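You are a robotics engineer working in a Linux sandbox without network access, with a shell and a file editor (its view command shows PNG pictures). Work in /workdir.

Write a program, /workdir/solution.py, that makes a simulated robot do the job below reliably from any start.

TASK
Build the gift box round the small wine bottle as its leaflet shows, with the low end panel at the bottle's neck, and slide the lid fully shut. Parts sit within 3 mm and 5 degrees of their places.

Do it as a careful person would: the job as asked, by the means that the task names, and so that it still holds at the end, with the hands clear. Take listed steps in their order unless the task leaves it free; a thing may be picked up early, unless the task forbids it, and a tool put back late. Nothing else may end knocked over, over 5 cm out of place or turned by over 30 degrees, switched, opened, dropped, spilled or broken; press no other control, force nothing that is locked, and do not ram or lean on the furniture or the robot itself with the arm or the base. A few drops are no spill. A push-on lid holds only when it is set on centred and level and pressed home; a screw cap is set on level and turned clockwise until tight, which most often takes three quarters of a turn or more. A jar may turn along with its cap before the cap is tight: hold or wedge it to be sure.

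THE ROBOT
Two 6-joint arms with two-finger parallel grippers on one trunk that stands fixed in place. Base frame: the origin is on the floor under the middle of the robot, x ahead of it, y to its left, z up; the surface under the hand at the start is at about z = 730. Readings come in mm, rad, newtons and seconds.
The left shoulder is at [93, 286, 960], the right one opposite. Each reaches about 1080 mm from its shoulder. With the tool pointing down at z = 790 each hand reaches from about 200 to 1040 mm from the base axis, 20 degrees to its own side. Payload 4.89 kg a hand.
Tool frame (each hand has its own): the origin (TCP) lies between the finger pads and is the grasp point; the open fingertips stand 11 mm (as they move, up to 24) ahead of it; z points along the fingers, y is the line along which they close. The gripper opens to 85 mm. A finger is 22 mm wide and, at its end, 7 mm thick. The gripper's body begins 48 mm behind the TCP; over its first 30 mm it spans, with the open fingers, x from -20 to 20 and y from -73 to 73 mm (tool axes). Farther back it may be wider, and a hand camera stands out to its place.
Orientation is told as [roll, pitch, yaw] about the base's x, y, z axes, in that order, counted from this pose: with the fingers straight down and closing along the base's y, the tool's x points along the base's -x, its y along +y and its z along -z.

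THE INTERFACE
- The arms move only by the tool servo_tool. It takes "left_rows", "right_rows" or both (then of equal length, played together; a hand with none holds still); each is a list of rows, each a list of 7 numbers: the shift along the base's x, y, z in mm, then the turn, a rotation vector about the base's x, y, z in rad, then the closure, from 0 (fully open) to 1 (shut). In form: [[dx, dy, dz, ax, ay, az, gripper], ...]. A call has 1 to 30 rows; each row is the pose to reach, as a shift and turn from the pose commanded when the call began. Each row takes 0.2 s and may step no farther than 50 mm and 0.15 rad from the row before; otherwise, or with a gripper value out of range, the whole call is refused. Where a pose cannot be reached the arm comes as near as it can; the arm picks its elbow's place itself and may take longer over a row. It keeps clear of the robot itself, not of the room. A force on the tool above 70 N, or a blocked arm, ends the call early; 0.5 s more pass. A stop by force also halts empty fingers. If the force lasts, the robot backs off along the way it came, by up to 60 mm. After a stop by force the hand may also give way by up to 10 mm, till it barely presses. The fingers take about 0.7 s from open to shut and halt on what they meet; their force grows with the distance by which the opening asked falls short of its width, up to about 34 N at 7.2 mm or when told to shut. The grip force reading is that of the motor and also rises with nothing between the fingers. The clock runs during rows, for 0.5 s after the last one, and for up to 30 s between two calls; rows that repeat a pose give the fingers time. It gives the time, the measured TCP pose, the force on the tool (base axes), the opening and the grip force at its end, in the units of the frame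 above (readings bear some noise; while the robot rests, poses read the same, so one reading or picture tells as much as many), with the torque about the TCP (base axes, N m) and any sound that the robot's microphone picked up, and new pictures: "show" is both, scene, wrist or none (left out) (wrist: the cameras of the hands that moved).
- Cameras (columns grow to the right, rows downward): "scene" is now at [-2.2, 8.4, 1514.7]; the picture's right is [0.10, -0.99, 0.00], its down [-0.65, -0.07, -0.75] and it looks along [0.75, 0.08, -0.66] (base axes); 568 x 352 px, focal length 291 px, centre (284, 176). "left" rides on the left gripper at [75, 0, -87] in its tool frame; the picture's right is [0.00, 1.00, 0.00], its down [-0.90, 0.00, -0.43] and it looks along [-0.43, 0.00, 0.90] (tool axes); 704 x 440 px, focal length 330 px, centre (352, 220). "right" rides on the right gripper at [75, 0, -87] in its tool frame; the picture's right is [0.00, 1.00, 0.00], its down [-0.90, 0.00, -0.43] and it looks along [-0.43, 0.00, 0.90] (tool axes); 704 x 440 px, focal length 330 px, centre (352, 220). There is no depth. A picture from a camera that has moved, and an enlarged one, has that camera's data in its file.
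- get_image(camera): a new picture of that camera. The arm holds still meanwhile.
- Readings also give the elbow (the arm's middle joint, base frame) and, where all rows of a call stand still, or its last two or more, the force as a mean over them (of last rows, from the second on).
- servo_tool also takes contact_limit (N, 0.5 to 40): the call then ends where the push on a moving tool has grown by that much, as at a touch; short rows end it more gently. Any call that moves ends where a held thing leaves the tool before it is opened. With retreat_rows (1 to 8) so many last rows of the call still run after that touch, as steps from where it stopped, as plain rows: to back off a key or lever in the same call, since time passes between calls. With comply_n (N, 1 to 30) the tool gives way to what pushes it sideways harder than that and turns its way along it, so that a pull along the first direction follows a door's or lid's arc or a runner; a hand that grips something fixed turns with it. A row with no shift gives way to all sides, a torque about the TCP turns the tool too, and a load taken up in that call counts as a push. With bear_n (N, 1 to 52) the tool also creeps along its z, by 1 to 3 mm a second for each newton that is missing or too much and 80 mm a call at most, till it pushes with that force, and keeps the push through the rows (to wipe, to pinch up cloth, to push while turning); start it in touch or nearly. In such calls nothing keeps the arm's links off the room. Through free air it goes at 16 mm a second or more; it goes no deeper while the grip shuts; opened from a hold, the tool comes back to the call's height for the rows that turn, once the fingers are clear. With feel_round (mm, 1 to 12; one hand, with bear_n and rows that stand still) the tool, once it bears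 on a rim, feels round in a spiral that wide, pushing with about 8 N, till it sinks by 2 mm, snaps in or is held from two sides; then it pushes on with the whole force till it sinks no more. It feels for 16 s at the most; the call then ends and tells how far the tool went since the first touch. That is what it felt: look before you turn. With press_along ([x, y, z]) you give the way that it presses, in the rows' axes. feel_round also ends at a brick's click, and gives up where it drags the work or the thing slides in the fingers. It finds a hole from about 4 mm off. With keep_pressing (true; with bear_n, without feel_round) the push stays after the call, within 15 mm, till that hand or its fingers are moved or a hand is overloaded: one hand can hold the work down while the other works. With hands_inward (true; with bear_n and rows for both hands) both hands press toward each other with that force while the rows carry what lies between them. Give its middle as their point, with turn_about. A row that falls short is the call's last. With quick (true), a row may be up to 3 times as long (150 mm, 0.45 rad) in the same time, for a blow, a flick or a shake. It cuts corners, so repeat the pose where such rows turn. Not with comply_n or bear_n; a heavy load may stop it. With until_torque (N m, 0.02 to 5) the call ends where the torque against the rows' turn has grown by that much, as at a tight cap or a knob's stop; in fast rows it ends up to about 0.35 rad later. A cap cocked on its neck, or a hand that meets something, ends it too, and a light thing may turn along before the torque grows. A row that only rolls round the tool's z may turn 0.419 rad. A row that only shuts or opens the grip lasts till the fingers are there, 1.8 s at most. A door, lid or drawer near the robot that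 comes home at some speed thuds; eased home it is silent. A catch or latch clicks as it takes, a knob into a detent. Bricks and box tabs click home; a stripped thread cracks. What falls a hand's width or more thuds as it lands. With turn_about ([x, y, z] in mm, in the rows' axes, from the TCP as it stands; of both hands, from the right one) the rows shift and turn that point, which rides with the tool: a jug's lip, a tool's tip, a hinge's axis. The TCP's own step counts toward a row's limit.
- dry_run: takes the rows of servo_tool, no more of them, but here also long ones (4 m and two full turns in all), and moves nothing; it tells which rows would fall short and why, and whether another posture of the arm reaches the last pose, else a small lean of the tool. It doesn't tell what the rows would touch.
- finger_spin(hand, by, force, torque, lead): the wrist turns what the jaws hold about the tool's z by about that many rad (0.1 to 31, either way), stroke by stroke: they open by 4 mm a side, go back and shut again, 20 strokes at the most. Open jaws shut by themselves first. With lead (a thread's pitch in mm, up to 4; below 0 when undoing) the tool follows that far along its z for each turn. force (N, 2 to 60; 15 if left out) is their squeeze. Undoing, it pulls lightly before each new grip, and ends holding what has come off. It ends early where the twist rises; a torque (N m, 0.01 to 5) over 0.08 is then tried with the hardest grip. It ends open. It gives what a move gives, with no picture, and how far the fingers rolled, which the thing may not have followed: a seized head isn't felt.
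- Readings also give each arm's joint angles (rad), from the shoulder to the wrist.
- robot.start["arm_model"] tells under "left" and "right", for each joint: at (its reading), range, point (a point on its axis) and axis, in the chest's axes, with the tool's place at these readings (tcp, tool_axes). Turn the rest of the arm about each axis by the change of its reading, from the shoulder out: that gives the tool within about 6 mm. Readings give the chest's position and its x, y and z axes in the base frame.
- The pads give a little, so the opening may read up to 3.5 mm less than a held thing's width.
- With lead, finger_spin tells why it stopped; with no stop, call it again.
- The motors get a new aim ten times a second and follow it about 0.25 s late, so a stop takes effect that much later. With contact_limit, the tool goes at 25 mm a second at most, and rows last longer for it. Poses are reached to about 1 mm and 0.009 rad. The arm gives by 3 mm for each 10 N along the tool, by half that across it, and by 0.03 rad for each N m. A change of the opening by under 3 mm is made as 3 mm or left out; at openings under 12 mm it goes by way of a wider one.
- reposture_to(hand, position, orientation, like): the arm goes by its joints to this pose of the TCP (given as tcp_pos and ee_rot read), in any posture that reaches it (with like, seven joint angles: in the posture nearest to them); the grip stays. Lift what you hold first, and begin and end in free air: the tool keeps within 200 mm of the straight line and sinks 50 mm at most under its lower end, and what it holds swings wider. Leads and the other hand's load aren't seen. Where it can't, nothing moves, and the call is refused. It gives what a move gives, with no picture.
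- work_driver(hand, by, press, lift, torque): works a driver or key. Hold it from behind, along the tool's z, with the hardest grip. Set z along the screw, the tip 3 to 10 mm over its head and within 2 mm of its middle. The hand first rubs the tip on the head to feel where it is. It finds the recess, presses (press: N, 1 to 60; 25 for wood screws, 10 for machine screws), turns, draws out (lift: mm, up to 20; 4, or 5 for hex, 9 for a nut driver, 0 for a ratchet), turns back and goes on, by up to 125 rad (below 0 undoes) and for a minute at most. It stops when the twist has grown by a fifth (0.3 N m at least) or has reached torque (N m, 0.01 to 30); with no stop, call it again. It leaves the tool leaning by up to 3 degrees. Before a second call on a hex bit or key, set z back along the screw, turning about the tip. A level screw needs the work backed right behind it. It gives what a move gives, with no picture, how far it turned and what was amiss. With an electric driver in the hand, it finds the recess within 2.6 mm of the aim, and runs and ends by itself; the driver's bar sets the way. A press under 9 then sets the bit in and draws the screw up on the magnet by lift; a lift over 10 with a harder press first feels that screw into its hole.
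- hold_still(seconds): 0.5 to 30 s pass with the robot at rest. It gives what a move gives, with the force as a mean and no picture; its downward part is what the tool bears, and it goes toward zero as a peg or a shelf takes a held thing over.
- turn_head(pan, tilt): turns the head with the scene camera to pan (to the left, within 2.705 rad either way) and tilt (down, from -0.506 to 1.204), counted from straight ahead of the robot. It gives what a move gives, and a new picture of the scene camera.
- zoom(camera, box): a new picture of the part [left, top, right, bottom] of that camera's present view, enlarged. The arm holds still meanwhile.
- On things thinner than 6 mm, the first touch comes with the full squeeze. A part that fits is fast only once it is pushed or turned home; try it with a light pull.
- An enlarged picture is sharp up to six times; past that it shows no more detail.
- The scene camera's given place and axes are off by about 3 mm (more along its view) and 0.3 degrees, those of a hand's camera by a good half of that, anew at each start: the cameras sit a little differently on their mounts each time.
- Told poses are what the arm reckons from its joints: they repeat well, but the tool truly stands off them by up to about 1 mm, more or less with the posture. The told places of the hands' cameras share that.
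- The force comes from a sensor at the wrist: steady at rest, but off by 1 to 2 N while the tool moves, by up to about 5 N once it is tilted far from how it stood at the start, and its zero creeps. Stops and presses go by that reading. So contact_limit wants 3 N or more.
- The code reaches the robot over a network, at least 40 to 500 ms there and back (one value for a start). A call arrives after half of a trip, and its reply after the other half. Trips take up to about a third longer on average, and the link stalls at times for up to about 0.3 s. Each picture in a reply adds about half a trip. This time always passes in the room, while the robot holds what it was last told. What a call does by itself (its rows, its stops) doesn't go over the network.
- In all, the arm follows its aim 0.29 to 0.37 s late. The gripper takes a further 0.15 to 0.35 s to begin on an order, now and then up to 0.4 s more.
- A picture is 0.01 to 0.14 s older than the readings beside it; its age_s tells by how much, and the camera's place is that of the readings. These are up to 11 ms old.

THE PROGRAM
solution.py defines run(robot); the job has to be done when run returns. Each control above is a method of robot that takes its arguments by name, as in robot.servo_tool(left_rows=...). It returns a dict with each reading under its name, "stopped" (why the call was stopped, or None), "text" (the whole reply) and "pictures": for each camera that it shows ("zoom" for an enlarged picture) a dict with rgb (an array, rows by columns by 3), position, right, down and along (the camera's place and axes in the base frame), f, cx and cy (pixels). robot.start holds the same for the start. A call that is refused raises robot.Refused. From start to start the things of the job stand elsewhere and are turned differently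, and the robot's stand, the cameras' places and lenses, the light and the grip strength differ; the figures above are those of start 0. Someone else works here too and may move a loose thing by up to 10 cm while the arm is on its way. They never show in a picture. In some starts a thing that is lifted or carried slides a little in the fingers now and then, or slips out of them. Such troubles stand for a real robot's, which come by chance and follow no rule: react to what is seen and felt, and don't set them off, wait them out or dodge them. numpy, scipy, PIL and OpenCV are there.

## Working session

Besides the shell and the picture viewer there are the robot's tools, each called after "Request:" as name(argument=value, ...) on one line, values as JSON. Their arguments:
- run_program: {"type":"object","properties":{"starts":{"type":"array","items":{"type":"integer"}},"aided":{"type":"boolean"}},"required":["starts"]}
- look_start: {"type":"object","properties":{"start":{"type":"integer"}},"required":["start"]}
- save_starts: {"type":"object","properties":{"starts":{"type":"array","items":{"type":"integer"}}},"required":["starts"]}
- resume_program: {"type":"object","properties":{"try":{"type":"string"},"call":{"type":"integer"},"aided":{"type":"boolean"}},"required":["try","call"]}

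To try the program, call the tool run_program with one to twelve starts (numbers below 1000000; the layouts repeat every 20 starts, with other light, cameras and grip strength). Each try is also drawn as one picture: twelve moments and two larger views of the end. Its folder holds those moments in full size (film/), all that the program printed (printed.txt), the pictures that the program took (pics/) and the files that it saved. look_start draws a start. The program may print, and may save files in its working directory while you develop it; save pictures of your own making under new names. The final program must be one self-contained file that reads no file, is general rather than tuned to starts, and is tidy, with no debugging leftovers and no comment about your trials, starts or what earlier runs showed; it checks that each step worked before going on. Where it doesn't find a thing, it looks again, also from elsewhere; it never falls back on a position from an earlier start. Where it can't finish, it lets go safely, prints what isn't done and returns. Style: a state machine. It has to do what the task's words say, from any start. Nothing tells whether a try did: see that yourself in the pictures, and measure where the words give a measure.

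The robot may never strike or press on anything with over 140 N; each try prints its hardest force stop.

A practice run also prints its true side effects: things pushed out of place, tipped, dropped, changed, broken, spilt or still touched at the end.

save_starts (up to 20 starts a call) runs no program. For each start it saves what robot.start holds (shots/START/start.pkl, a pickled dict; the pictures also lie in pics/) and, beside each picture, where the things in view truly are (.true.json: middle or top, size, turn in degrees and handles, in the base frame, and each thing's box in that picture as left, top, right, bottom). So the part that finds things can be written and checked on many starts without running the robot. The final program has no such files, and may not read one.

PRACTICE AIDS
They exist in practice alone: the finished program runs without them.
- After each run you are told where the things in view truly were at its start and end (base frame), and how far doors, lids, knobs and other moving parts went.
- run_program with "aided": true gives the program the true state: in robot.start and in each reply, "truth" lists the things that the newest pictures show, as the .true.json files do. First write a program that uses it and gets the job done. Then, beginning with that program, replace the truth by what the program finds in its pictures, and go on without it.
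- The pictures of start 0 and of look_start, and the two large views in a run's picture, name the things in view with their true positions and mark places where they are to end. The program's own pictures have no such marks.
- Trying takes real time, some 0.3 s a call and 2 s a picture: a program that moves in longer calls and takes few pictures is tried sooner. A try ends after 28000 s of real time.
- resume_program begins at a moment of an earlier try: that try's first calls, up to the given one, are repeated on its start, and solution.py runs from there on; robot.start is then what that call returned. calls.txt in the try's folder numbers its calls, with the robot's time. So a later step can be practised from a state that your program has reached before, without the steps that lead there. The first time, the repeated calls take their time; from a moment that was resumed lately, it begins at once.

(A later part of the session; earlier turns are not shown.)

Request:
run_program(starts=[20,24,28,32,35,38])

```text
start 20: the program ran to its end; ended at 747 s after 310 calls; force stops 0; side effects: none; picture: runs/027_start20/film.png
truly, at the start (base frame, mm): grooved walnut corner post middle [705.0, -95.0, 790.0], turned 0.0 degrees; grooved walnut corner post middle [705.0, -145.0, 790.0], turned -90.0 degrees; grooved walnut corner post middle [705.0, -195.0, 790.0], turned -90.0 degrees; grooved walnut corner post middle [705.0, -245.0, 790.0], turned -180.0 degrees; railed side panel middle [836.0, 420.0, 785.0], turned -90.0 degrees; railed side panel middle [891.0, 420.0, 785.0], turned -90.0 degrees; tall end panel middle [775.0, 356.0, 785.0], turned -90.0 degrees; low end panel middle [775.0, 484.0, 779.0], turned -90.0 degrees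; bottle neck cradle middle [720.0, 356.0, 766.0], turned -90.0 degrees; small wine bottle middle [927.0, -319.0, 840.0], turned -20.0 degrees; small sliding lid middle [815.0, -166.0, 769.0], turned -90.0 degrees
truly, at the end (base frame, mm): grooved walnut corner post middle [887.0, 228.0, 790.0], turned -180.0 degrees; grooved walnut corner post middle [782.0, 228.0, 790.0], turned -90.0 degrees; grooved walnut corner post middle [783.0, 12.0, 790.0], turned 1.0 degrees; grooved walnut corner post middle [887.0, 12.0, 790.0], turned 90.0 degrees; railed side panel middle [787.0, 120.0, 794.0], turned -90.0 degrees; railed side panel middle [882.0, 121.0, 794.0], turned 90.0 degrees; tall end panel middle [835.0, 228.0, 794.0], turned 0.0 degrees; low end panel middle [835.0, 12.0, 788.0], turned 0.0 degrees; bottle neck cradle middle [835.0, 48.0, 767.0], turned 0.0 degrees; small wine bottle middle [834.0, 121.0, 788.0], turned -180.0 degrees; small sliding lid middle [835.0, 115.0, 831.0], turned -90.0 degrees
Setback: a corner post has been pushed over
The gift box is built and its lid is shut.
setbacks [0, 0, 0, 0, 0, 0, 0, 0, 1, 0, 0, 0, 0] real 710

start 24: the program ran to its end; ended at 932 s after 374 calls; force stops 0; side effects: none; picture: runs/027_start24/film.png
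truly, at the start (base frame, mm): grooved walnut corner post middle [655.0, -195.0, 790.0], turned 0.0 degrees; grooved walnut corner post middle [655.0, -245.0, 790.0], turned -90.0 degrees; grooved walnut corner post middle [655.0, -295.0, 790.0], turned -90.0 degrees; grooved walnut corner post middle [655.0, -345.0, 790.0], turned -180.0 degrees; railed side panel middle [786.0, 320.0, 785.0], turned -90.0 degrees; railed side panel middle [841.0, 320.0, 785.0], turned -90.0 degrees; tall end panel middle [725.0, 256.0, 785.0], turned -90.0 degrees; low end panel middle [725.0, 384.0, 779.0], turned -90.0 degrees; bottle neck cradle middle [670.0, 256.0, 766.0], turned -90.0 degrees; bottle foot cradle middle [629.0, 113.0, 756.0], turned -58.0 degrees; small wine bottle middle [860.0, -361.0, 840.0], turned 89.0 degrees; small sliding lid middle [765.0, -266.0, 769.0], turned -90.0 degrees; teal kit board middle [770.0, 20.0, 748.0], turned -90.0 degrees; mortised gift box floor middle [785.0, 20.0, 749.0], turned -90.0 degrees
truly, at the end (base frame, mm): grooved walnut corner post middle [837.0, 130.0, 790.0], turned -180.0 degrees; grooved walnut corner post middle [737.0, 129.0, 791.0], turned -90.0 degrees; grooved walnut corner post middle [738.0, -87.0, 791.0], turned 0.0 degrees; grooved walnut corner post middle [838.0, -86.0, 790.0], turned 91.0 degrees; railed side panel middle [688.0, 22.0, 752.0], turned -89.0 degrees; railed side panel middle [833.0, 22.0, 794.0], turned 91.0 degrees; tall end panel middle [725.0, 256.0, 785.0], turned -90.0 degrees; low end panel middle [725.0, 384.0, 779.0], turned -90.0 degrees; bottle neck cradle middle [787.0, -51.0, 767.0], turned -179.0 degrees; bottle foot cradle middle [785.0, 81.0, 762.0], turned -179.0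 degrees; small wine bottle middle [786.0, 23.0, 788.0], turned -178.0 degrees; small sliding lid middle [765.0, -266.0, 769.0], turned -90.0 degrees; teal kit board middle [770.0, 20.0, 748.0], turned -90.0 degrees; mortised gift box floor middle [786.0, 21.0, 749.0], turned -90.0 degrees
Setback: the side panel does not find its grooves
Setback: a corner post has been pushed over
Setback: a corner post has been pushed over
Setback: a corner post has been pushed over
Setback: a corner post has been pushed over
Setback: a corner post has been pushed over
Setback: a corner post has been pushed over
Setback: no grasp suits the side panel
Setback: no grasp suits the side panel
Setback: no grasp suits the side panel
Setback: no grasp suits the side panel
setbacks [0, 0, 0, 0, 0, 0, 0, 2, 9, 0, 0, 0, 0] real 979

start 28: the program ran to its end; ended at 595 s after 313 calls; force stops 0; side effects: none; picture: runs/027_start28/film.png
truly, at the start (base frame, mm): grooved walnut corner post middle [655.0, -145.0, 790.0], turned 0.0 degrees; grooved walnut corner post middle [655.0, -195.0, 790.0], turned -90.0 degrees; grooved walnut corner post middle [655.0, -245.0, 790.0], turned -90.0 degrees; grooved walnut corner post middle [655.0, -295.0, 790.0], turned -180.0 degrees; railed side panel middle [786.0, 370.0, 785.0], turned -90.0 degrees; railed side panel middle [841.0, 370.0, 785.0], turned -90.0 degrees; tall end panel middle [725.0, 306.0, 785.0], turned -90.0 degrees; low end panel middle [725.0, 434.0, 779.0], turned -90.0 degrees; bottle neck cradle middle [670.0, 306.0, 766.0], turned -90.0 degrees; bottle foot cradle middle [621.0, 230.0, 756.0], turned -111.0 degrees; small wine bottle middle [878.0, -346.0, 840.0], turned -146.0 degrees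; small sliding lid middle [765.0, -216.0, 769.0], turned -90.0 degrees; teal kit board middle [770.0, 70.0, 748.0], turned -90.0 degrees; gift box leaflet middle [1039.0, 295.0, 863.0], turned -90.0 degrees; mortised gift box floor middle [785.0, 70.0, 749.0], turned -90.0 degrees
truly, at the end (base frame, mm): grooved walnut corner post middle [837.0, 179.0, 790.0], turned -180.0 degrees; grooved walnut corner post middle [733.0, 178.0, 790.0], turned -90.0 degrees; grooved walnut corner post middle [733.0, -38.0, 790.0], turned 1.0 degrees; grooved walnut corner post middle [837.0, -38.0, 790.0], turned 90.0 degrees; railed side panel middle [738.0, 71.0, 794.0], turned -90.0 degrees; railed side panel middle [832.0, 71.0, 794.0], turned 90.0 degrees; tall end panel middle [784.0, 179.0, 794.0], turned 0.0 degrees; low end panel middle [785.0, -38.0, 788.0], turned -180.0 degrees; bottle neck cradle middle [785.0, -2.0, 767.0], turned 0.0 degrees; bottle foot cradle middle [785.0, 130.0, 762.0], turned -180.0 degrees; small wine bottle middle [785.0, 72.0, 788.0], turned 0.0 degrees; small sliding lid middle [785.0, 65.0, 831.0], turned -90.0 degrees
Setback: a corner post has been pushed over
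The gift box is built and its lid is shut.
setbacks [0, 0, 0, 0, 0, 0, 0, 0, 1, 0, 0, 0, 0] real 614

start 32: the program ran to its end; ended at 1111 s after 471 calls; force stops 0; side effects: none; picture: runs/027_start32/film.png
truly, at the start (base frame, mm): grooved walnut corner post middle [705.0, -145.0, 790.0], turned 0.0 degrees; grooved walnut corner post middle [705.0, -195.0, 790.0], turned -90.0 degrees; grooved walnut corner post middle [705.0, -245.0, 790.0], turned -90.0 degrees; grooved walnut corner post middle [705.0, -295.0, 790.0], turned -180.0 degrees; railed side panel middle [836.0, 370.0, 785.0], turned -90.0 degrees; railed side panel middle [891.0, 370.0, 785.0], turned -90.0 degrees; tall end panel middle [775.0, 306.0, 785.0], turned -90.0 degrees; low end panel middle [775.0, 434.0, 779.0], turned -90.0 degrees; bottle neck cradle middle [720.0, 306.0, 766.0], turned -90.0 degrees; bottle foot cradle middle [687.0, 450.0, 756.0], turned -80.0 degrees; small wine bottle middle [941.0, -294.0, 840.0], turned 45.0 degrees; small sliding lid middle [815.0, -216.0, 769.0], turned -90.0 degrees
truly, at the end (base frame, mm): grooved walnut corner post middle [888.0, 179.0, 790.0], turned 180.0 degrees; grooved walnut corner post middle [784.0, 179.0, 790.0], turned -90.0 degrees; grooved walnut corner post middle [783.0, -37.0, 790.0], turned -1.0 degrees; grooved walnut corner post middle [887.0, -38.0, 790.0], turned 90.0 degrees; railed side panel middle [789.0, 71.0, 794.0], turned -90.0 degrees; railed side panel middle [882.0, 71.0, 794.0], turned 90.0 degrees; tall end panel middle [836.0, 179.0, 794.0], turned 0.0 degrees; bottle neck cradle middle [835.0, -1.0, 767.0], turned -180.0 degrees; small wine bottle middle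 [835.0, 72.0, 788.0], turned -180.0 degrees; small sliding lid middle [835.0, 65.0, 831.0], turned -90.0 degrees
Setback: a corner post has been pushed over
Setback: a corner post has been pushed over
Setback: a corner post has been pushed over
Setback: a corner post has been pushed over
Setback: a corner post has been pushed over
Setback: a corner post has been pushed over
Setback: a corner post has been pushed over
Setback: a corner post has been pushed over
The gift box is built and its lid is shut.
setbacks [0, 0, 0, 0, 0, 0, 0, 0, 0, 1, 7, 0, 0] real 1153

start 35: the program ran to its end; ended at 608 s after 321 calls; force stops 0; side effects: none; picture: runs/027_start35/film.png
truly, at the start (base frame, mm): grooved walnut corner post middle [555.0, -245.0, 790.0], turned 0.0 degrees; grooved walnut corner post middle [555.0, -295.0, 790.0], turned -90.0 degrees; grooved walnut corner post middle [555.0, -345.0, 790.0], turned -90.0 degrees; grooved walnut corner post middle [555.0, -395.0, 790.0], turned -180.0 degrees; railed side panel middle [686.0, 270.0, 785.0], turned -90.0 degrees; railed side panel middle [741.0, 270.0, 785.0], turned -90.0 degrees; tall end panel middle [625.0, 206.0, 785.0], turned -90.0 degrees; low end panel middle [625.0, 334.0, 779.0], turned -90.0 degrees; bottle neck cradle middle [570.0, 206.0, 766.0], turned -90.0 degrees; bottle foot cradle middle [793.0, 262.0, 756.0], turned -73.0 degrees; small wine bottle middle [754.0, -378.0, 840.0], turned 95.0 degrees; small sliding lid middle [665.0, -316.0, 769.0], turned -90.0 degrees; ice pail leaflet middle [939.0, -255.0, 863.0], turned -90.0 degrees; gift box leaflet middle [939.0, 195.0, 863.0], turned -90.0 degrees; mortised gift box floor middle [685.0, -30.0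, 749.0], turned -90.0 degrees; teal kit board middle [670.0, -30.0, 748.0], turned -90.0 degrees
truly, at the end (base frame, mm): grooved walnut corner post middle [738.0, 76.0, 790.0], turned -180.0 degrees; grooved walnut corner post middle [634.0, 75.0, 790.0], turned -90.0 degrees; grooved walnut corner post middle [635.0, -141.0, 790.0], turned 0.0 degrees; grooved walnut corner post middle [739.0, -141.0, 790.0], turned 90.0 degrees; railed side panel middle [640.0, -33.0, 794.0], turned -90.0 degrees; railed side panel middle [733.0, -32.0, 794.0], turned 90.0 degrees; tall end panel middle [686.0, 76.0, 794.0], turned 0.0 degrees; low end panel middle [687.0, -141.0, 788.0], turned 1.0 degrees; bottle neck cradle middle [687.0, -105.0, 767.0], turned -180.0 degrees; bottle foot cradle middle [686.0, 27.0, 762.0], turned -180.0 degrees; small wine bottle middle [686.0, -32.0, 788.0], turned 0.0 degrees; small sliding lid middle [687.0, -38.0, 831.0], turned -90.0 degrees
The gift box is built and its lid is shut.
setbacks [0, 0, 0, 0, 0, 0, 0, 0, 0, 0, 0, 0, 0] real 661

start 38: the program ran to its end; ended at 1743 s after 555 calls; force stops 0; side effects: gift side0 on the floor; picture: runs/027_start38/film.png
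truly, at the start (base frame, mm): grooved walnut corner post middle [655.0, -295.0, 790.0], turned 0.0 degrees; grooved walnut corner post middle [655.0, -345.0, 790.0], turned -90.0 degrees; grooved walnut corner post middle [655.0, -395.0, 790.0], turned -90.0 degrees; grooved walnut corner post middle [655.0, -445.0, 790.0], turned -180.0 degrees; railed side panel middle [786.0, 220.0, 785.0], turned -90.0 degrees; railed side panel middle [841.0, 220.0, 785.0], turned -90.0 degrees; tall end panel middle [725.0, 156.0, 785.0], turned -90.0 degrees; low end panel middle [725.0, 284.0, 779.0], turned -90.0 degrees; bottle neck cradle middle [670.0, 156.0, 766.0], turned -90.0 degrees; bottle foot cradle middle [594.0, 94.0, 734.0], turned 80.0 degrees; small wine bottle middle [823.0, -657.0, 756.0], turned 180.0 degrees; small sliding lid middle [765.0, -366.0, 769.0], turned -90.0 degrees; teal kit board middle [770.0, -80.0, 748.0], turned -90.0 degrees; mortised gift box floor middle [785.0, -80.0, 749.0], turned -90.0 degrees; ice pail leaflet middle [1039.0, -305.0, 863.0], turned -90.0 degrees
truly, at the end (base frame, mm): grooved walnut corner post middle [837.0, -188.0, 790.0], turned 90.0 degrees; grooved walnut corner post middle [837.0, 28.0, 790.0], turned 180.0 degrees; grooved walnut corner post middle [733.0, 29.0, 790.0], turned -90.0 degrees; grooved walnut corner post middle [733.0, -187.0, 790.0], turned 0.0 degrees; railed side panel middle [371.0, 22.0, 4.0], turned 162.0 degrees; railed side panel middle [832.0, -80.0, 794.0], turned 90.0 degrees; tall end panel middle [725.0, 156.0, 785.0], turned -90.0 degrees; low end panel middle [725.0, 284.0, 779.0], turned -90.0 degrees; bottle foot cradle middle [785.0, -19.0, 762.0], turned -180.0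 degrees; small wine bottle middle [785.0, -79.0, 788.0], turned -180.0 degrees; small sliding lid middle [765.0, -366.0, 769.0], turned -90.0 degrees
Setback: a corner post has been pushed over
Setback: a corner post has been pushed over
Setback: a corner post has been pushed over
Setback: the side panel has slipped out of the fingers
Setback: the side panel is not to be found
Setback: the side panel is not to be found
Setback: no grasp suits the side panel
Setback: no grasp suits the side panel
Setback: the side panel is not to be found
Setback: the side panel is not to be found
Setback: the side panel is not to be found
setbacks [0, 0, 0, 0, 0, 0, 0, 0, 11, 0, 0, 0, 0] real 1931
```

```bash
cd /workdir/dev; ls; wc -l src/*.py; python brief.py 027
```

```text
__pycache__
brief.py
build.sh
core.py
cpl.py
dbg.py
ed.py
ex.py
geo.py
lg.sh
logged.py
mont.py
ov.py
replay.py
shim.py
src
st.py
t10.py
t11.py
t2.py
t3.py
t4.py
t5.py
t6.py
t7.py
t8.py
t9.py
t_cal.py
  159 src/a_geometry.py
  236 src/b_models.py
  239 src/c_vision.py
  234 src/d_arm.py
  276 src/e_bench.py
  259 src/f_planner.py
  449 src/g_job.py
 1852 total
== 027_start20
  sheet iterable is  9 locate 2 bottle [ 927.4 -319.2 839.9] [-0. 0. 1.] 5 0.81 2.1s
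  sheet iterable is  14 locate 2 foot cradle [951.1 359.7 755.6] [-0. -0. 1.] 122 0.83 1.5s
  insert 0 49  (left hand): it sank and bears again, or is hel
  choose 5 137  plan bottle right cost 8.0 [ 0. 6.7 83.2] [ 0. -0.8 -0.6] w 52.0 72.0 True
  approach 6 138  33 loose d [-1.3 -0.5 0.1] [-0.2 0.3 -6.7] sup [0.5, 0.88] 0.75
  align 7 163  38 old 1 d [ 0.6 0.1 -1.3] [0. 1.1 0.2] 0.98
  align 7 167  40 old 1 d [ 0.7 0.1 -1.5] [-0. 1.2 0.5] 0.98
  align 7 176  42 old 1 d [ 0.5 0.1 -1.4] [-0.1 0.8 0.5] 0.98
  align 8 191  46 old 0 d [-0.1 0.1 0.3] [ 0.2 0.4 -179.9] 0.9
  align 8 191  SETBACK a corner post has been pushed over
  review 8 195
  inspect 8 221  51 old 1 d [ 0.7 0.1 -1.4] [-0.2 1.4 0.2] 0.9
  inspect 8 221  53 old 6 d [ 1.1 0.9 -1.3] [-0.7 -0. 0.5] 0.88
  inspect 9 249  59 old 6 d [ 0.4 -0.3 -1.5] [-0.9 -0. 0.3] 0.83
  align 10 258  62 old 1 d [ 0.6 0. -1.5] [-0.1 1. -0.1] 0.86
  inspect 10 277  66 old 6 d [ 0.7 1.5 -1.1] [-0.4 -0. 0.3] 0.92
  end finish 12 309
== 027_start24
  sheet iterable is  9 locate 2 bottle [ 861. -361.4 840.5] [-0. 0. 1.] 1 0.64 1.6s
  insert 1 67  (right hand): it sank and bears again, or is he
  align 2 83  22 held d [-0.1 -0.5 -4.2] [-0.2 0.3 0.1] sup [0.97, 0.77] 0.88
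  inspect 3 107  27 old 2 d [-0.3 0. 0.6] [-0.2 -0.5 90.5] 0.88
  review 4 109
  insert 4 124 3 (left hand): it sank and bears again, or is he
  inspect 5 146  35 old 0 d [-0.1 -0.2 0.1] [ 0.4 -0.1 -89.6] 1.0
  review 6 148
  choose 6 150  plan bottle right cost 7.3 [ 0. 6.7 83.2] [ 0. -0.8 -0.6] w 52.0 72.0 True
  find_grooves 7 183  SETBACK the side panel does not find its grooves
  find_grooves 7 183 [0.3, 3.8, -0.2, 3.4, -0.3, 2.3, -1.0, 3.9, -0.4, 3.7, -0.7, 4.2, -0.1, 2.1]
  align 7 219  44 old 2 d [-0.1 -0. 0.3] [-0.3 -0.4 90.3] 0.88
  align 7 219  SETBACK a corner post has been pushed over
  review 7 223
  find_grooves 7 234 [0.1, 3.8, -0.6, 3.6, -0.7, 1.9, -0.2, 2.3, -0.8, 2.8, -0.6, 3.5, -0.5, -0.1, -0.1]
  align 7 270  48 old 1 d [-0.9 0. 1.1] [-0.1 -1.5 -0.5] 0.92
  align 8 285  52 old 0 d [0. 0.3 0. ] [ 0.2 -0. -180. ] 0.8
  align 8 285  SETBACK a corner post has been pushed over
  review 8 289
  align 8 296  55 old 0 d [0.1 0.1 0.1] [ 0.2 0.1 -89.9] 0.82
  align 8 296  SETBACK a corner post has been pushed over
  review 8 300
  align 8 307  57 held d [-0.4 0. -6.3] [0. 0.6 0. ] sup [1.0, 0.9] 0.93
  align 8 307  58 old 0 d [0. 0.2 0.2] [ 0.3 0.2 -90. ] 0.88
  align 8 307  SETBACK a corner post has been pushed over
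  review 8 311
  align 8 318  61 old 2 d [-0.3 -0.1 0.5] [-0.3 -0.6 90.1] 0.88
  align 8 318  SETBACK a corner post has been pushed over
  review 8 322
  align 8 328  63 held d [-0.1 0.2 -7.1] [ 0.2 0.5 -0. ] sup [0.97, 0.9] 0.92
  align 8 328  64 old 0 d [0.1 0.1 0.2] [ 0.3 0.2 -89.9] 0.87
  align 8 328  SETBACK a corner post has been pushed over
  search 8 337  69 locate 2 side panel [686.5 20.8 753.3] [0.9 0. 0.3] -89 0.55 10.8s
  review 8 344
  choose 8 350  SETBACK no grasp suits the side panel
  search 8 350  75 locate 2 side panel [686.8 21.4 753.1] [0.9 0. 0.3] -89 0.68 10.8s
  choose 8 358  SETBACK no grasp suits the side panel
  search 8 358  80 locate 2 side panel [686.7 21.5 752.8] [0.9 0. 0.4] -89 0.69 12.2s
  choose 8 366  SETBACK no grasp suits the side panel
  search 8 366  85 locate 2 side panel [686.7 21.4 752.6] [0.9 0. 0.4] -89 0.68 11.1s
  choose 8 374  SETBACK no grasp suits the side panel
  end choose 8 374
== 027_start28
  sheet iterable is  9 locate 2 bottle [ 880.1 -346.4 840.4] [-0. 0. 1.] 3 0.81 1.4s
  approach 2 71  21 loose d [0.2 0.4 0.1] [-0.4 0.1 -3. ] sup [0.84, 0.72] 0.78
  insert 3 98 3 (right hand): it sank and bears again, or is h
  choose 5 140  plan bottle right cost 7.7 [ 0. 6.7 83.2] [ 0. -0.8 -0.6] w 52.0 72.0 True
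  approach 6 141  33 loose d [-1.4 -0.7 0.3] [ 0.1 -0.3 -3.4] sup [0.36, 0.86] 0.67
  align 8 194  43 old 0 d [0.1 0.1 0.3] [ 0.4 0.4 -179.7] 0.9
  align 8 194  SETBACK a corner post has been pushed over
  review 8 198
  inspect 8 224  48 old 0 d [-0.9 -0.2 1.6] [ 0.5 -1.4 -0.1] 0.9
  align 10 265  58 old 0 d [-0.4 -0.4 1.2] [ 0.8 -0.6 0.1] 0.77
  align 10 274  60 old 1 d [-0.2 -0.2 -1.6] [ 0.4 -0.2 -0.1] 0.82
  end finish 12 312
== 027_start32
  sheet iterable is  9 locate 2 bottle [ 942.2 -292.7 840.4] [-0. -0. 1.] 1 0.64 2.0s
  sheet iterable is  14 locate 2 foot cradle [685.8 450.7 755.7] [0. 0. 1.] 99 0.93 2.3s
  choose 5 135  plan bottle right cost 7.8 [ 0. 6.7 83.2] [ 0. -0.8 -0.6] w 52.0 72.0 True
  approach 6 136  33 loose d [-1.3 -0.2 0.2] [-0.4 0.1 -3.7] sup [0.36, 0.85] 0.68
  align 7 163  37 held d [-0.1 1.3 -2.6] [ 2.5 -0.6 -0.1] sup [0.89, 0.96] 0.94
  align 8 207  46 old 3 d [-0.8 0.1 1. ] [-0.2 -1.1 -0.2] 0.95
  align 9 222  49 held d [-3.2 0.4 -2.1] [-0. 4.7 0.2] sup [0.88, 0.92] 0.9
  align 9 238  53 old 0 d [ 0. -0.1 0.2] [ -0.1 0.1 -89.7] 0.92
  align 9 238  SETBACK a corner post has been pushed over
  review 9 242
  align 9 248  55 held d [-1.5 -0. -3.3] [-0. 3.5 -0. ] sup [0.84, 1.0] 0.93
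  align 9 248  57 old 0 d [ 0.7 0.2 -1.7] [-0.3 1.2 0. ] 0.85
  inspect 9 270  61 old 6 d [ 0.8 -1.2 -1.8] [-1. 0. 0.4] 0.9
  align 10 279  63 held d [ 1.7 -0.3 -2.7] [ 0.1 -4.1 0.1] sup [0.98, 0.9] 0.94
  align 10 295  67 old 1 d [ 0.8 -0.1 -1.6] [ -2. 0.2 -179.7] 0.78
  align 10 295  SETBACK a corner post has been pushed over
  review 10 299
  align 10 319  72 old 1 d [ 0.6 -0. -1.1] [ -0.7 0.8 -89.7] 0.82
  align 10 319  SETBACK a corner post has been pushed over
  review 10 323
  align 10 340  76 old 1 d [ 0.4 -0.1 -0.7] [ -0.4 0.5 -89.6] 0.81
  align 10 340  SETBACK a corner post has been pushed over
  review 10 344
  align 10 352  79 old 1 d [-0.3 0. 0.6] [ 0.4 -0.4 -89.9] 0.83
  align 10 352  SETBACK a corner post has been pushed over
  review 10 356
  align 10 360  80 held d [ 1.2 0.1 -1.2] [ 0.2 -3.6 -0. ] sup [0.85, 0.92] 0.89
  align 10 367  83 old 1 d [-0. 0. 0.4] [ 0.2 -0.1 -89.8] 0.81
  align 10 367  SETBACK a corner post has been pushed over
  search 10 376  88 locate 2 low end panel [674.9 -48.4 775.2] [-0. 0. 1.] -0 0.88 4.2s
  review 10 383
  align 10 396  92 old 1 d [-0. -0. 0.4] [ 0. -0.1 -89.8] 0.95
  align 10 396  SETBACK a corner post has been pushed over
  review 10 400
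  align 10 406  95 old 1 d [ 0.6 -0.1 -1.2] [0. 1. 0.4] 0.71
  align 10 410  97 old 1 d [-0.1 -0.1 0.3] [ 0.2 0. -89.8] 0.9
  align 10 410  SETBACK a corner post has been pushed over
  review 10 414
  align 10 420  99 held d [ 2.2 -0.1 -0.1] [-0.1 -2.5 -0.1] sup [0.98, 0.72] 0.86
  align 11 458  107 old 0 d [ 0.7 0.2 -1.5] [-0.2 1.2 -0. ] 0.79
  end finish 12 470
== 027_start35
  sheet iterable is  9 locate 2 bottle [ 754.5 -378.9 840.1] [-0. 0. 1.] 3 0.72 1.7s
  sheet iterable is  14 locate 2 foot cradle [793.6 261.5 755.7] [-0. -0. 1.] 107 0.83 2.2s
  insert 1 67  (right hand): it sank and bears again, or is he
  inspect 3 108  25 box d [ 1.4 -3.7 -0. ] [0. 0.1 0.2] sup [0.98, 0.96] 0.9
  inspect 3 108  26 old 2 d [-0.4 0.1 0.8] [-0.4 -0.5 90.3] 0.89
  review 4 110
  insert 5 140 3 (left hand): it sank and bears again, or is he
  inspect 5 147  34 old 2 d [-0.4 0.1 0.7] [-0.5 -0.6 90.3] 0.96
  review 6 149
  choose 6 153  plan bottle right cost 7.2 [ 0. 6. 84.] [ 0. -0.7 -0.7] w 52.0 72.0 True
  approach 6 154  37 loose d [-0.9 -1.1 0. ] [-0.7 0.1 -6.3] sup [0.71, 0.84] 0.79
  align 6 162  38 held d [ 0.3 -2.4 5.8] [-6.1 -0.1 -0.4] sup [0.75, 0.62] 0.67
  align 6 162  39 held d [-0.7 2.8 -7.2] [ 3.9 -0. 0. ] sup [0.92, 0.91] 0.92
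  end finish 12 320
== 027_start38
  sheet iterable is  9 locate 2 bottle [ 822.8 -655.7 755.5] [-0. -1. 0.] -1 0.76 2.3s
  sheet iterable is  14 locate 2 foot cradle [592. 94.8 733.8] [-1. 0.2 -0. ] -99 0.87 2.2s
  choose 3 102  plan foot cradle right cost 5.2 [ 0. 14.2 19. ] [ 0. -1. 0.] w 70.0 85.0 False
  align 7 170  39 held d [-0.1 1.1 -2.6] [ 2.8 0.4 -0.2] sup [0.89, 0.9] 0.9
  align 8 201  46 old 1 d [-1.1 -0.6 0.9] [ 2.4 -0.8 -89.8] 0.82
  align 8 201  SETBACK a corner post has been pushed over
  review 8 205
  align 8 212  49 old 1 d [ 0.1 -0. 0.7] [ -0. 0. -90.] 0.94
  align 8 212  SETBACK a corner post has been pushed over
  review 8 216
  align 8 223  51 held d [ -0. 0.1 -12.7] [ 0.1 -0. 0. ] sup [1.0, 0.91] 0.94
  align 8 223  53 old 1 d [-1.5 -0.6 1. ] [ 4.2 1.6 -179.7] 0.9
  align 8 223  SETBACK a corner post has been pushed over
  review 8 230
  carry 8 236 19 (left hand): the held thing left the tool; th
  carry 8 236 hud']
  carry 8 236  SETBACK the side panel has slipped out of the fingers
  search 8 238  59 locate 2 side panel [978.5 63.4 768. ] [-0. 0. 1.] -90 0.18 4.0s
  search 8 238  62 locate 2 side panel [740. -79. 793.8] [-0. -0. 1.] 88 0.23 7.4s
  search 8 238  64 locate 2 side panel [968.7 13.5 768. ] [-0. -0. 1.] -90 0.36 5.5s
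  sheet iterable is  68 locate 2 side panel [825.8 -78.6 794. ] [ 0. 0. -1.] 91 0.46 7.4s
  sheet iterable is  72 locate 2 side panel [ 662.4 -358.1 794.3] [-0. -0. -1.] 90 0.22 4.9s
  sheet iterable is  75 locate 2 side panel [ 829.3 -772.1 728.3] [1. 0. 0.] -90 0.09 7.0s
  sheet iterable is  SETBACK the side panel is not to be found
  search 8 286  81 locate 2 side panel [961.4 50.5 768. ] [ 0. -0. -1.] -93 0.1 3.8s
  search 8 286  84 locate 2 side panel [717.1 -82.7 804.7] [ 0. -0. -1.] -91 0.06 6.3s
  search 8 286  86 locate 2 side panel [991.3 53.4 743.8] [ 1. 0. -0.1] -89 0.36 5.5s
  sheet iterable is  90 locate 2 side panel [740.2 -94.3 793.9] [0. 0. 1.] -82 0.25 6.6s
  sheet iterable is  94 locate 2 side panel [ 662.9 -358.5 794.3] [-0. -0. -1.] 90 0.25 4.8s
  sheet iterable is  97 locate 2 side panel [ 836.2 -708. 725.5] [-0. 1. -0.] 0 0.32 8.6s
  sheet iterable is  99 locate 2 side panel [ 672.8 -370.4 793.9] [-0. -0. 1.] -90 0.28 3.8s
  sheet iterable is  SETBACK the side panel is not to be found
  search 8 337  104 locate 2 side panel [724.1 241.9 804.7] [-0.1 -0. 1. ] 91 0.2 3.7s
  search 8 337  107 locate 2 side panel [673.4 144.4 930.1] [ 0. -0. 1.] -54 0.0 6.1s
  search 8 337  109 locate 2 side panel [994.3 54. 739. ] [ 1. 0. -0.] -89 0.36 5.4s
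  sheet iterable is  113 locate 2 side panel [825.9 -78.4 794. ] [ 0. 0. -1.] 91 0.54 6.1s
  choose 8 366  SETBACK no grasp suits the side panel
  search 8 366  118 locate 2 side panel [972.4 57.5 768. ] [-0.1 -0. 1. ] -89 0.49 7.1s
  search 8 366  120 locate 2 side panel [972.2 57.6 768. ] [-0.1 -0. 1. ] -89 0.5 7.0s
  choose 8 378  SETBACK no grasp suits the side panel
  search 8 378  125 locate 2 side panel [969.7 86.6 762.6] [0. 0. 1.] -91 0.29 5.7s
  search 8 378  127 locate 2 side panel [967.9 28.8 757.8] [ 0. 0. -1.] -88 0.28 5.8s
  search 8 378  129 locate 2 side panel [971.5 59.9 767.8] [ 0. -0. 1.] -90 0.36 5.5s
  search 8 378  131 locate 2 side panel [969.3 57.2 768. ] [-0. -0. 1.] -89 0.33 5.5s
  search 8 378  134 locate 2 side panel [736.7 -82.3 793.6] [0. 0. 1.] -90 0.36 6.0s
  search 8 378  136 locate 2 side panel [970.5 53.3 768. ] [ 0. -0. 1.] -77 0.27 4.3s
  search 8 378  139 locate 2 side panel [825.9 -78.9 794. ] [ 0. 0. -1.] 91 0.5 6.7s
  sheet iterable is  143 locate 2 side panel [ 662.9 -361.4 794.2] [-0. -0. -1.] 91 0.21 4.5s
  sheet iterable is  145 locate 2 side panel [ 672.6 -377.3 793.9] [-0. -0. 1.] -90 0.27 3.3s
  sheet iterable is  147 locate 2 side panel [ 874.8 -706.5 737.9] [-0. 1. -0.] -180 0.15 6.3s
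  sheet iterable is  SETBACK the side panel is not to be found
  search 8 439  152 locate 2 side panel [975.4 40.3 756.2] [ 0.1 -0. 1. ] -89 0.28 5.9s
  search 8 439  154 locate 2 side panel [963.6 36.2 768. ] [ 0. -0. -1.] -88 0.24 5.7s
  search 8 439  156 locate 2 side panel [971.8 60.6 767.8] [ 0. -0. 1.] -90 0.35 5.5s
  search 8 439  158 locate 2 side panel [969.9 52.5 768. ] [0. 0. 1.] -89 0.34 5.9s
  search 8 439  164 locate 2 side panel [825.7 -78.4 794. ] [ 0. 0. -1.] 91 0.49 6.7s
  sheet iterable is  168 locate 2 side panel [ 662.4 -362.3 794.3] [-0. -0. -1.] 90 0.21 4.4s
  sheet iterable is  170 locate 2 side panel [ 672.9 -377.3 793.9] [-0. -0. 1.] -90 0.27 3.5s
  sheet iterable is  172 locate 2 side panel [ 829.2 -771.9 737.9] [ 1. 0. -0.] 90 0.15 6.3s
  sheet iterable is  SETBACK the side panel is not to be found
  search 8 496  177 locate 2 side panel [963.1 49.9 767.9] [ 0. 0. -1.] -89 0.26 5.9s
  search 8 496  179 locate 2 side panel [962.4 36.4 767.9] [-0. 0. -1.] -89 0.32 5.9s
  search 8 496  181 locate 2 side panel [971.8 54.9 767.8] [ 0. -0. 1.] -90 0.37 4.8s
  search 8 496  183 locate 2 side panel [969.2 56.7 768. ] [-0. -0. 1.] -89 0.33 5.5s
  search 8 496  186 locate 2 side panel [972.2 57.6 768. ] [-0.1 -0. 1. ] -89 0.0 6.3s
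  search 8 496  190 locate 2 side panel [720.1 -70.3 794. ] [ 0. 0. -1.] -86 0.32 7.1s
  sheet iterable is  194 locate 2 side panel [ 662.7 -358. 794.3] [-0. -0. -1.] 90 0.26 4.6s
  sheet iterable is  196 locate 2 side panel [ 672.7 -381.8 793.9] [-0. -0. 1.] -90 0.27 3.5s
  sheet iterable is  198 locate 2 side panel [ 976.5 -740.4 768. ] [-0. -0. 1.] -149 0.27 7.6s
  sheet iterable is  SETBACK the side panel is not to be found
  end sheet iterable is
```

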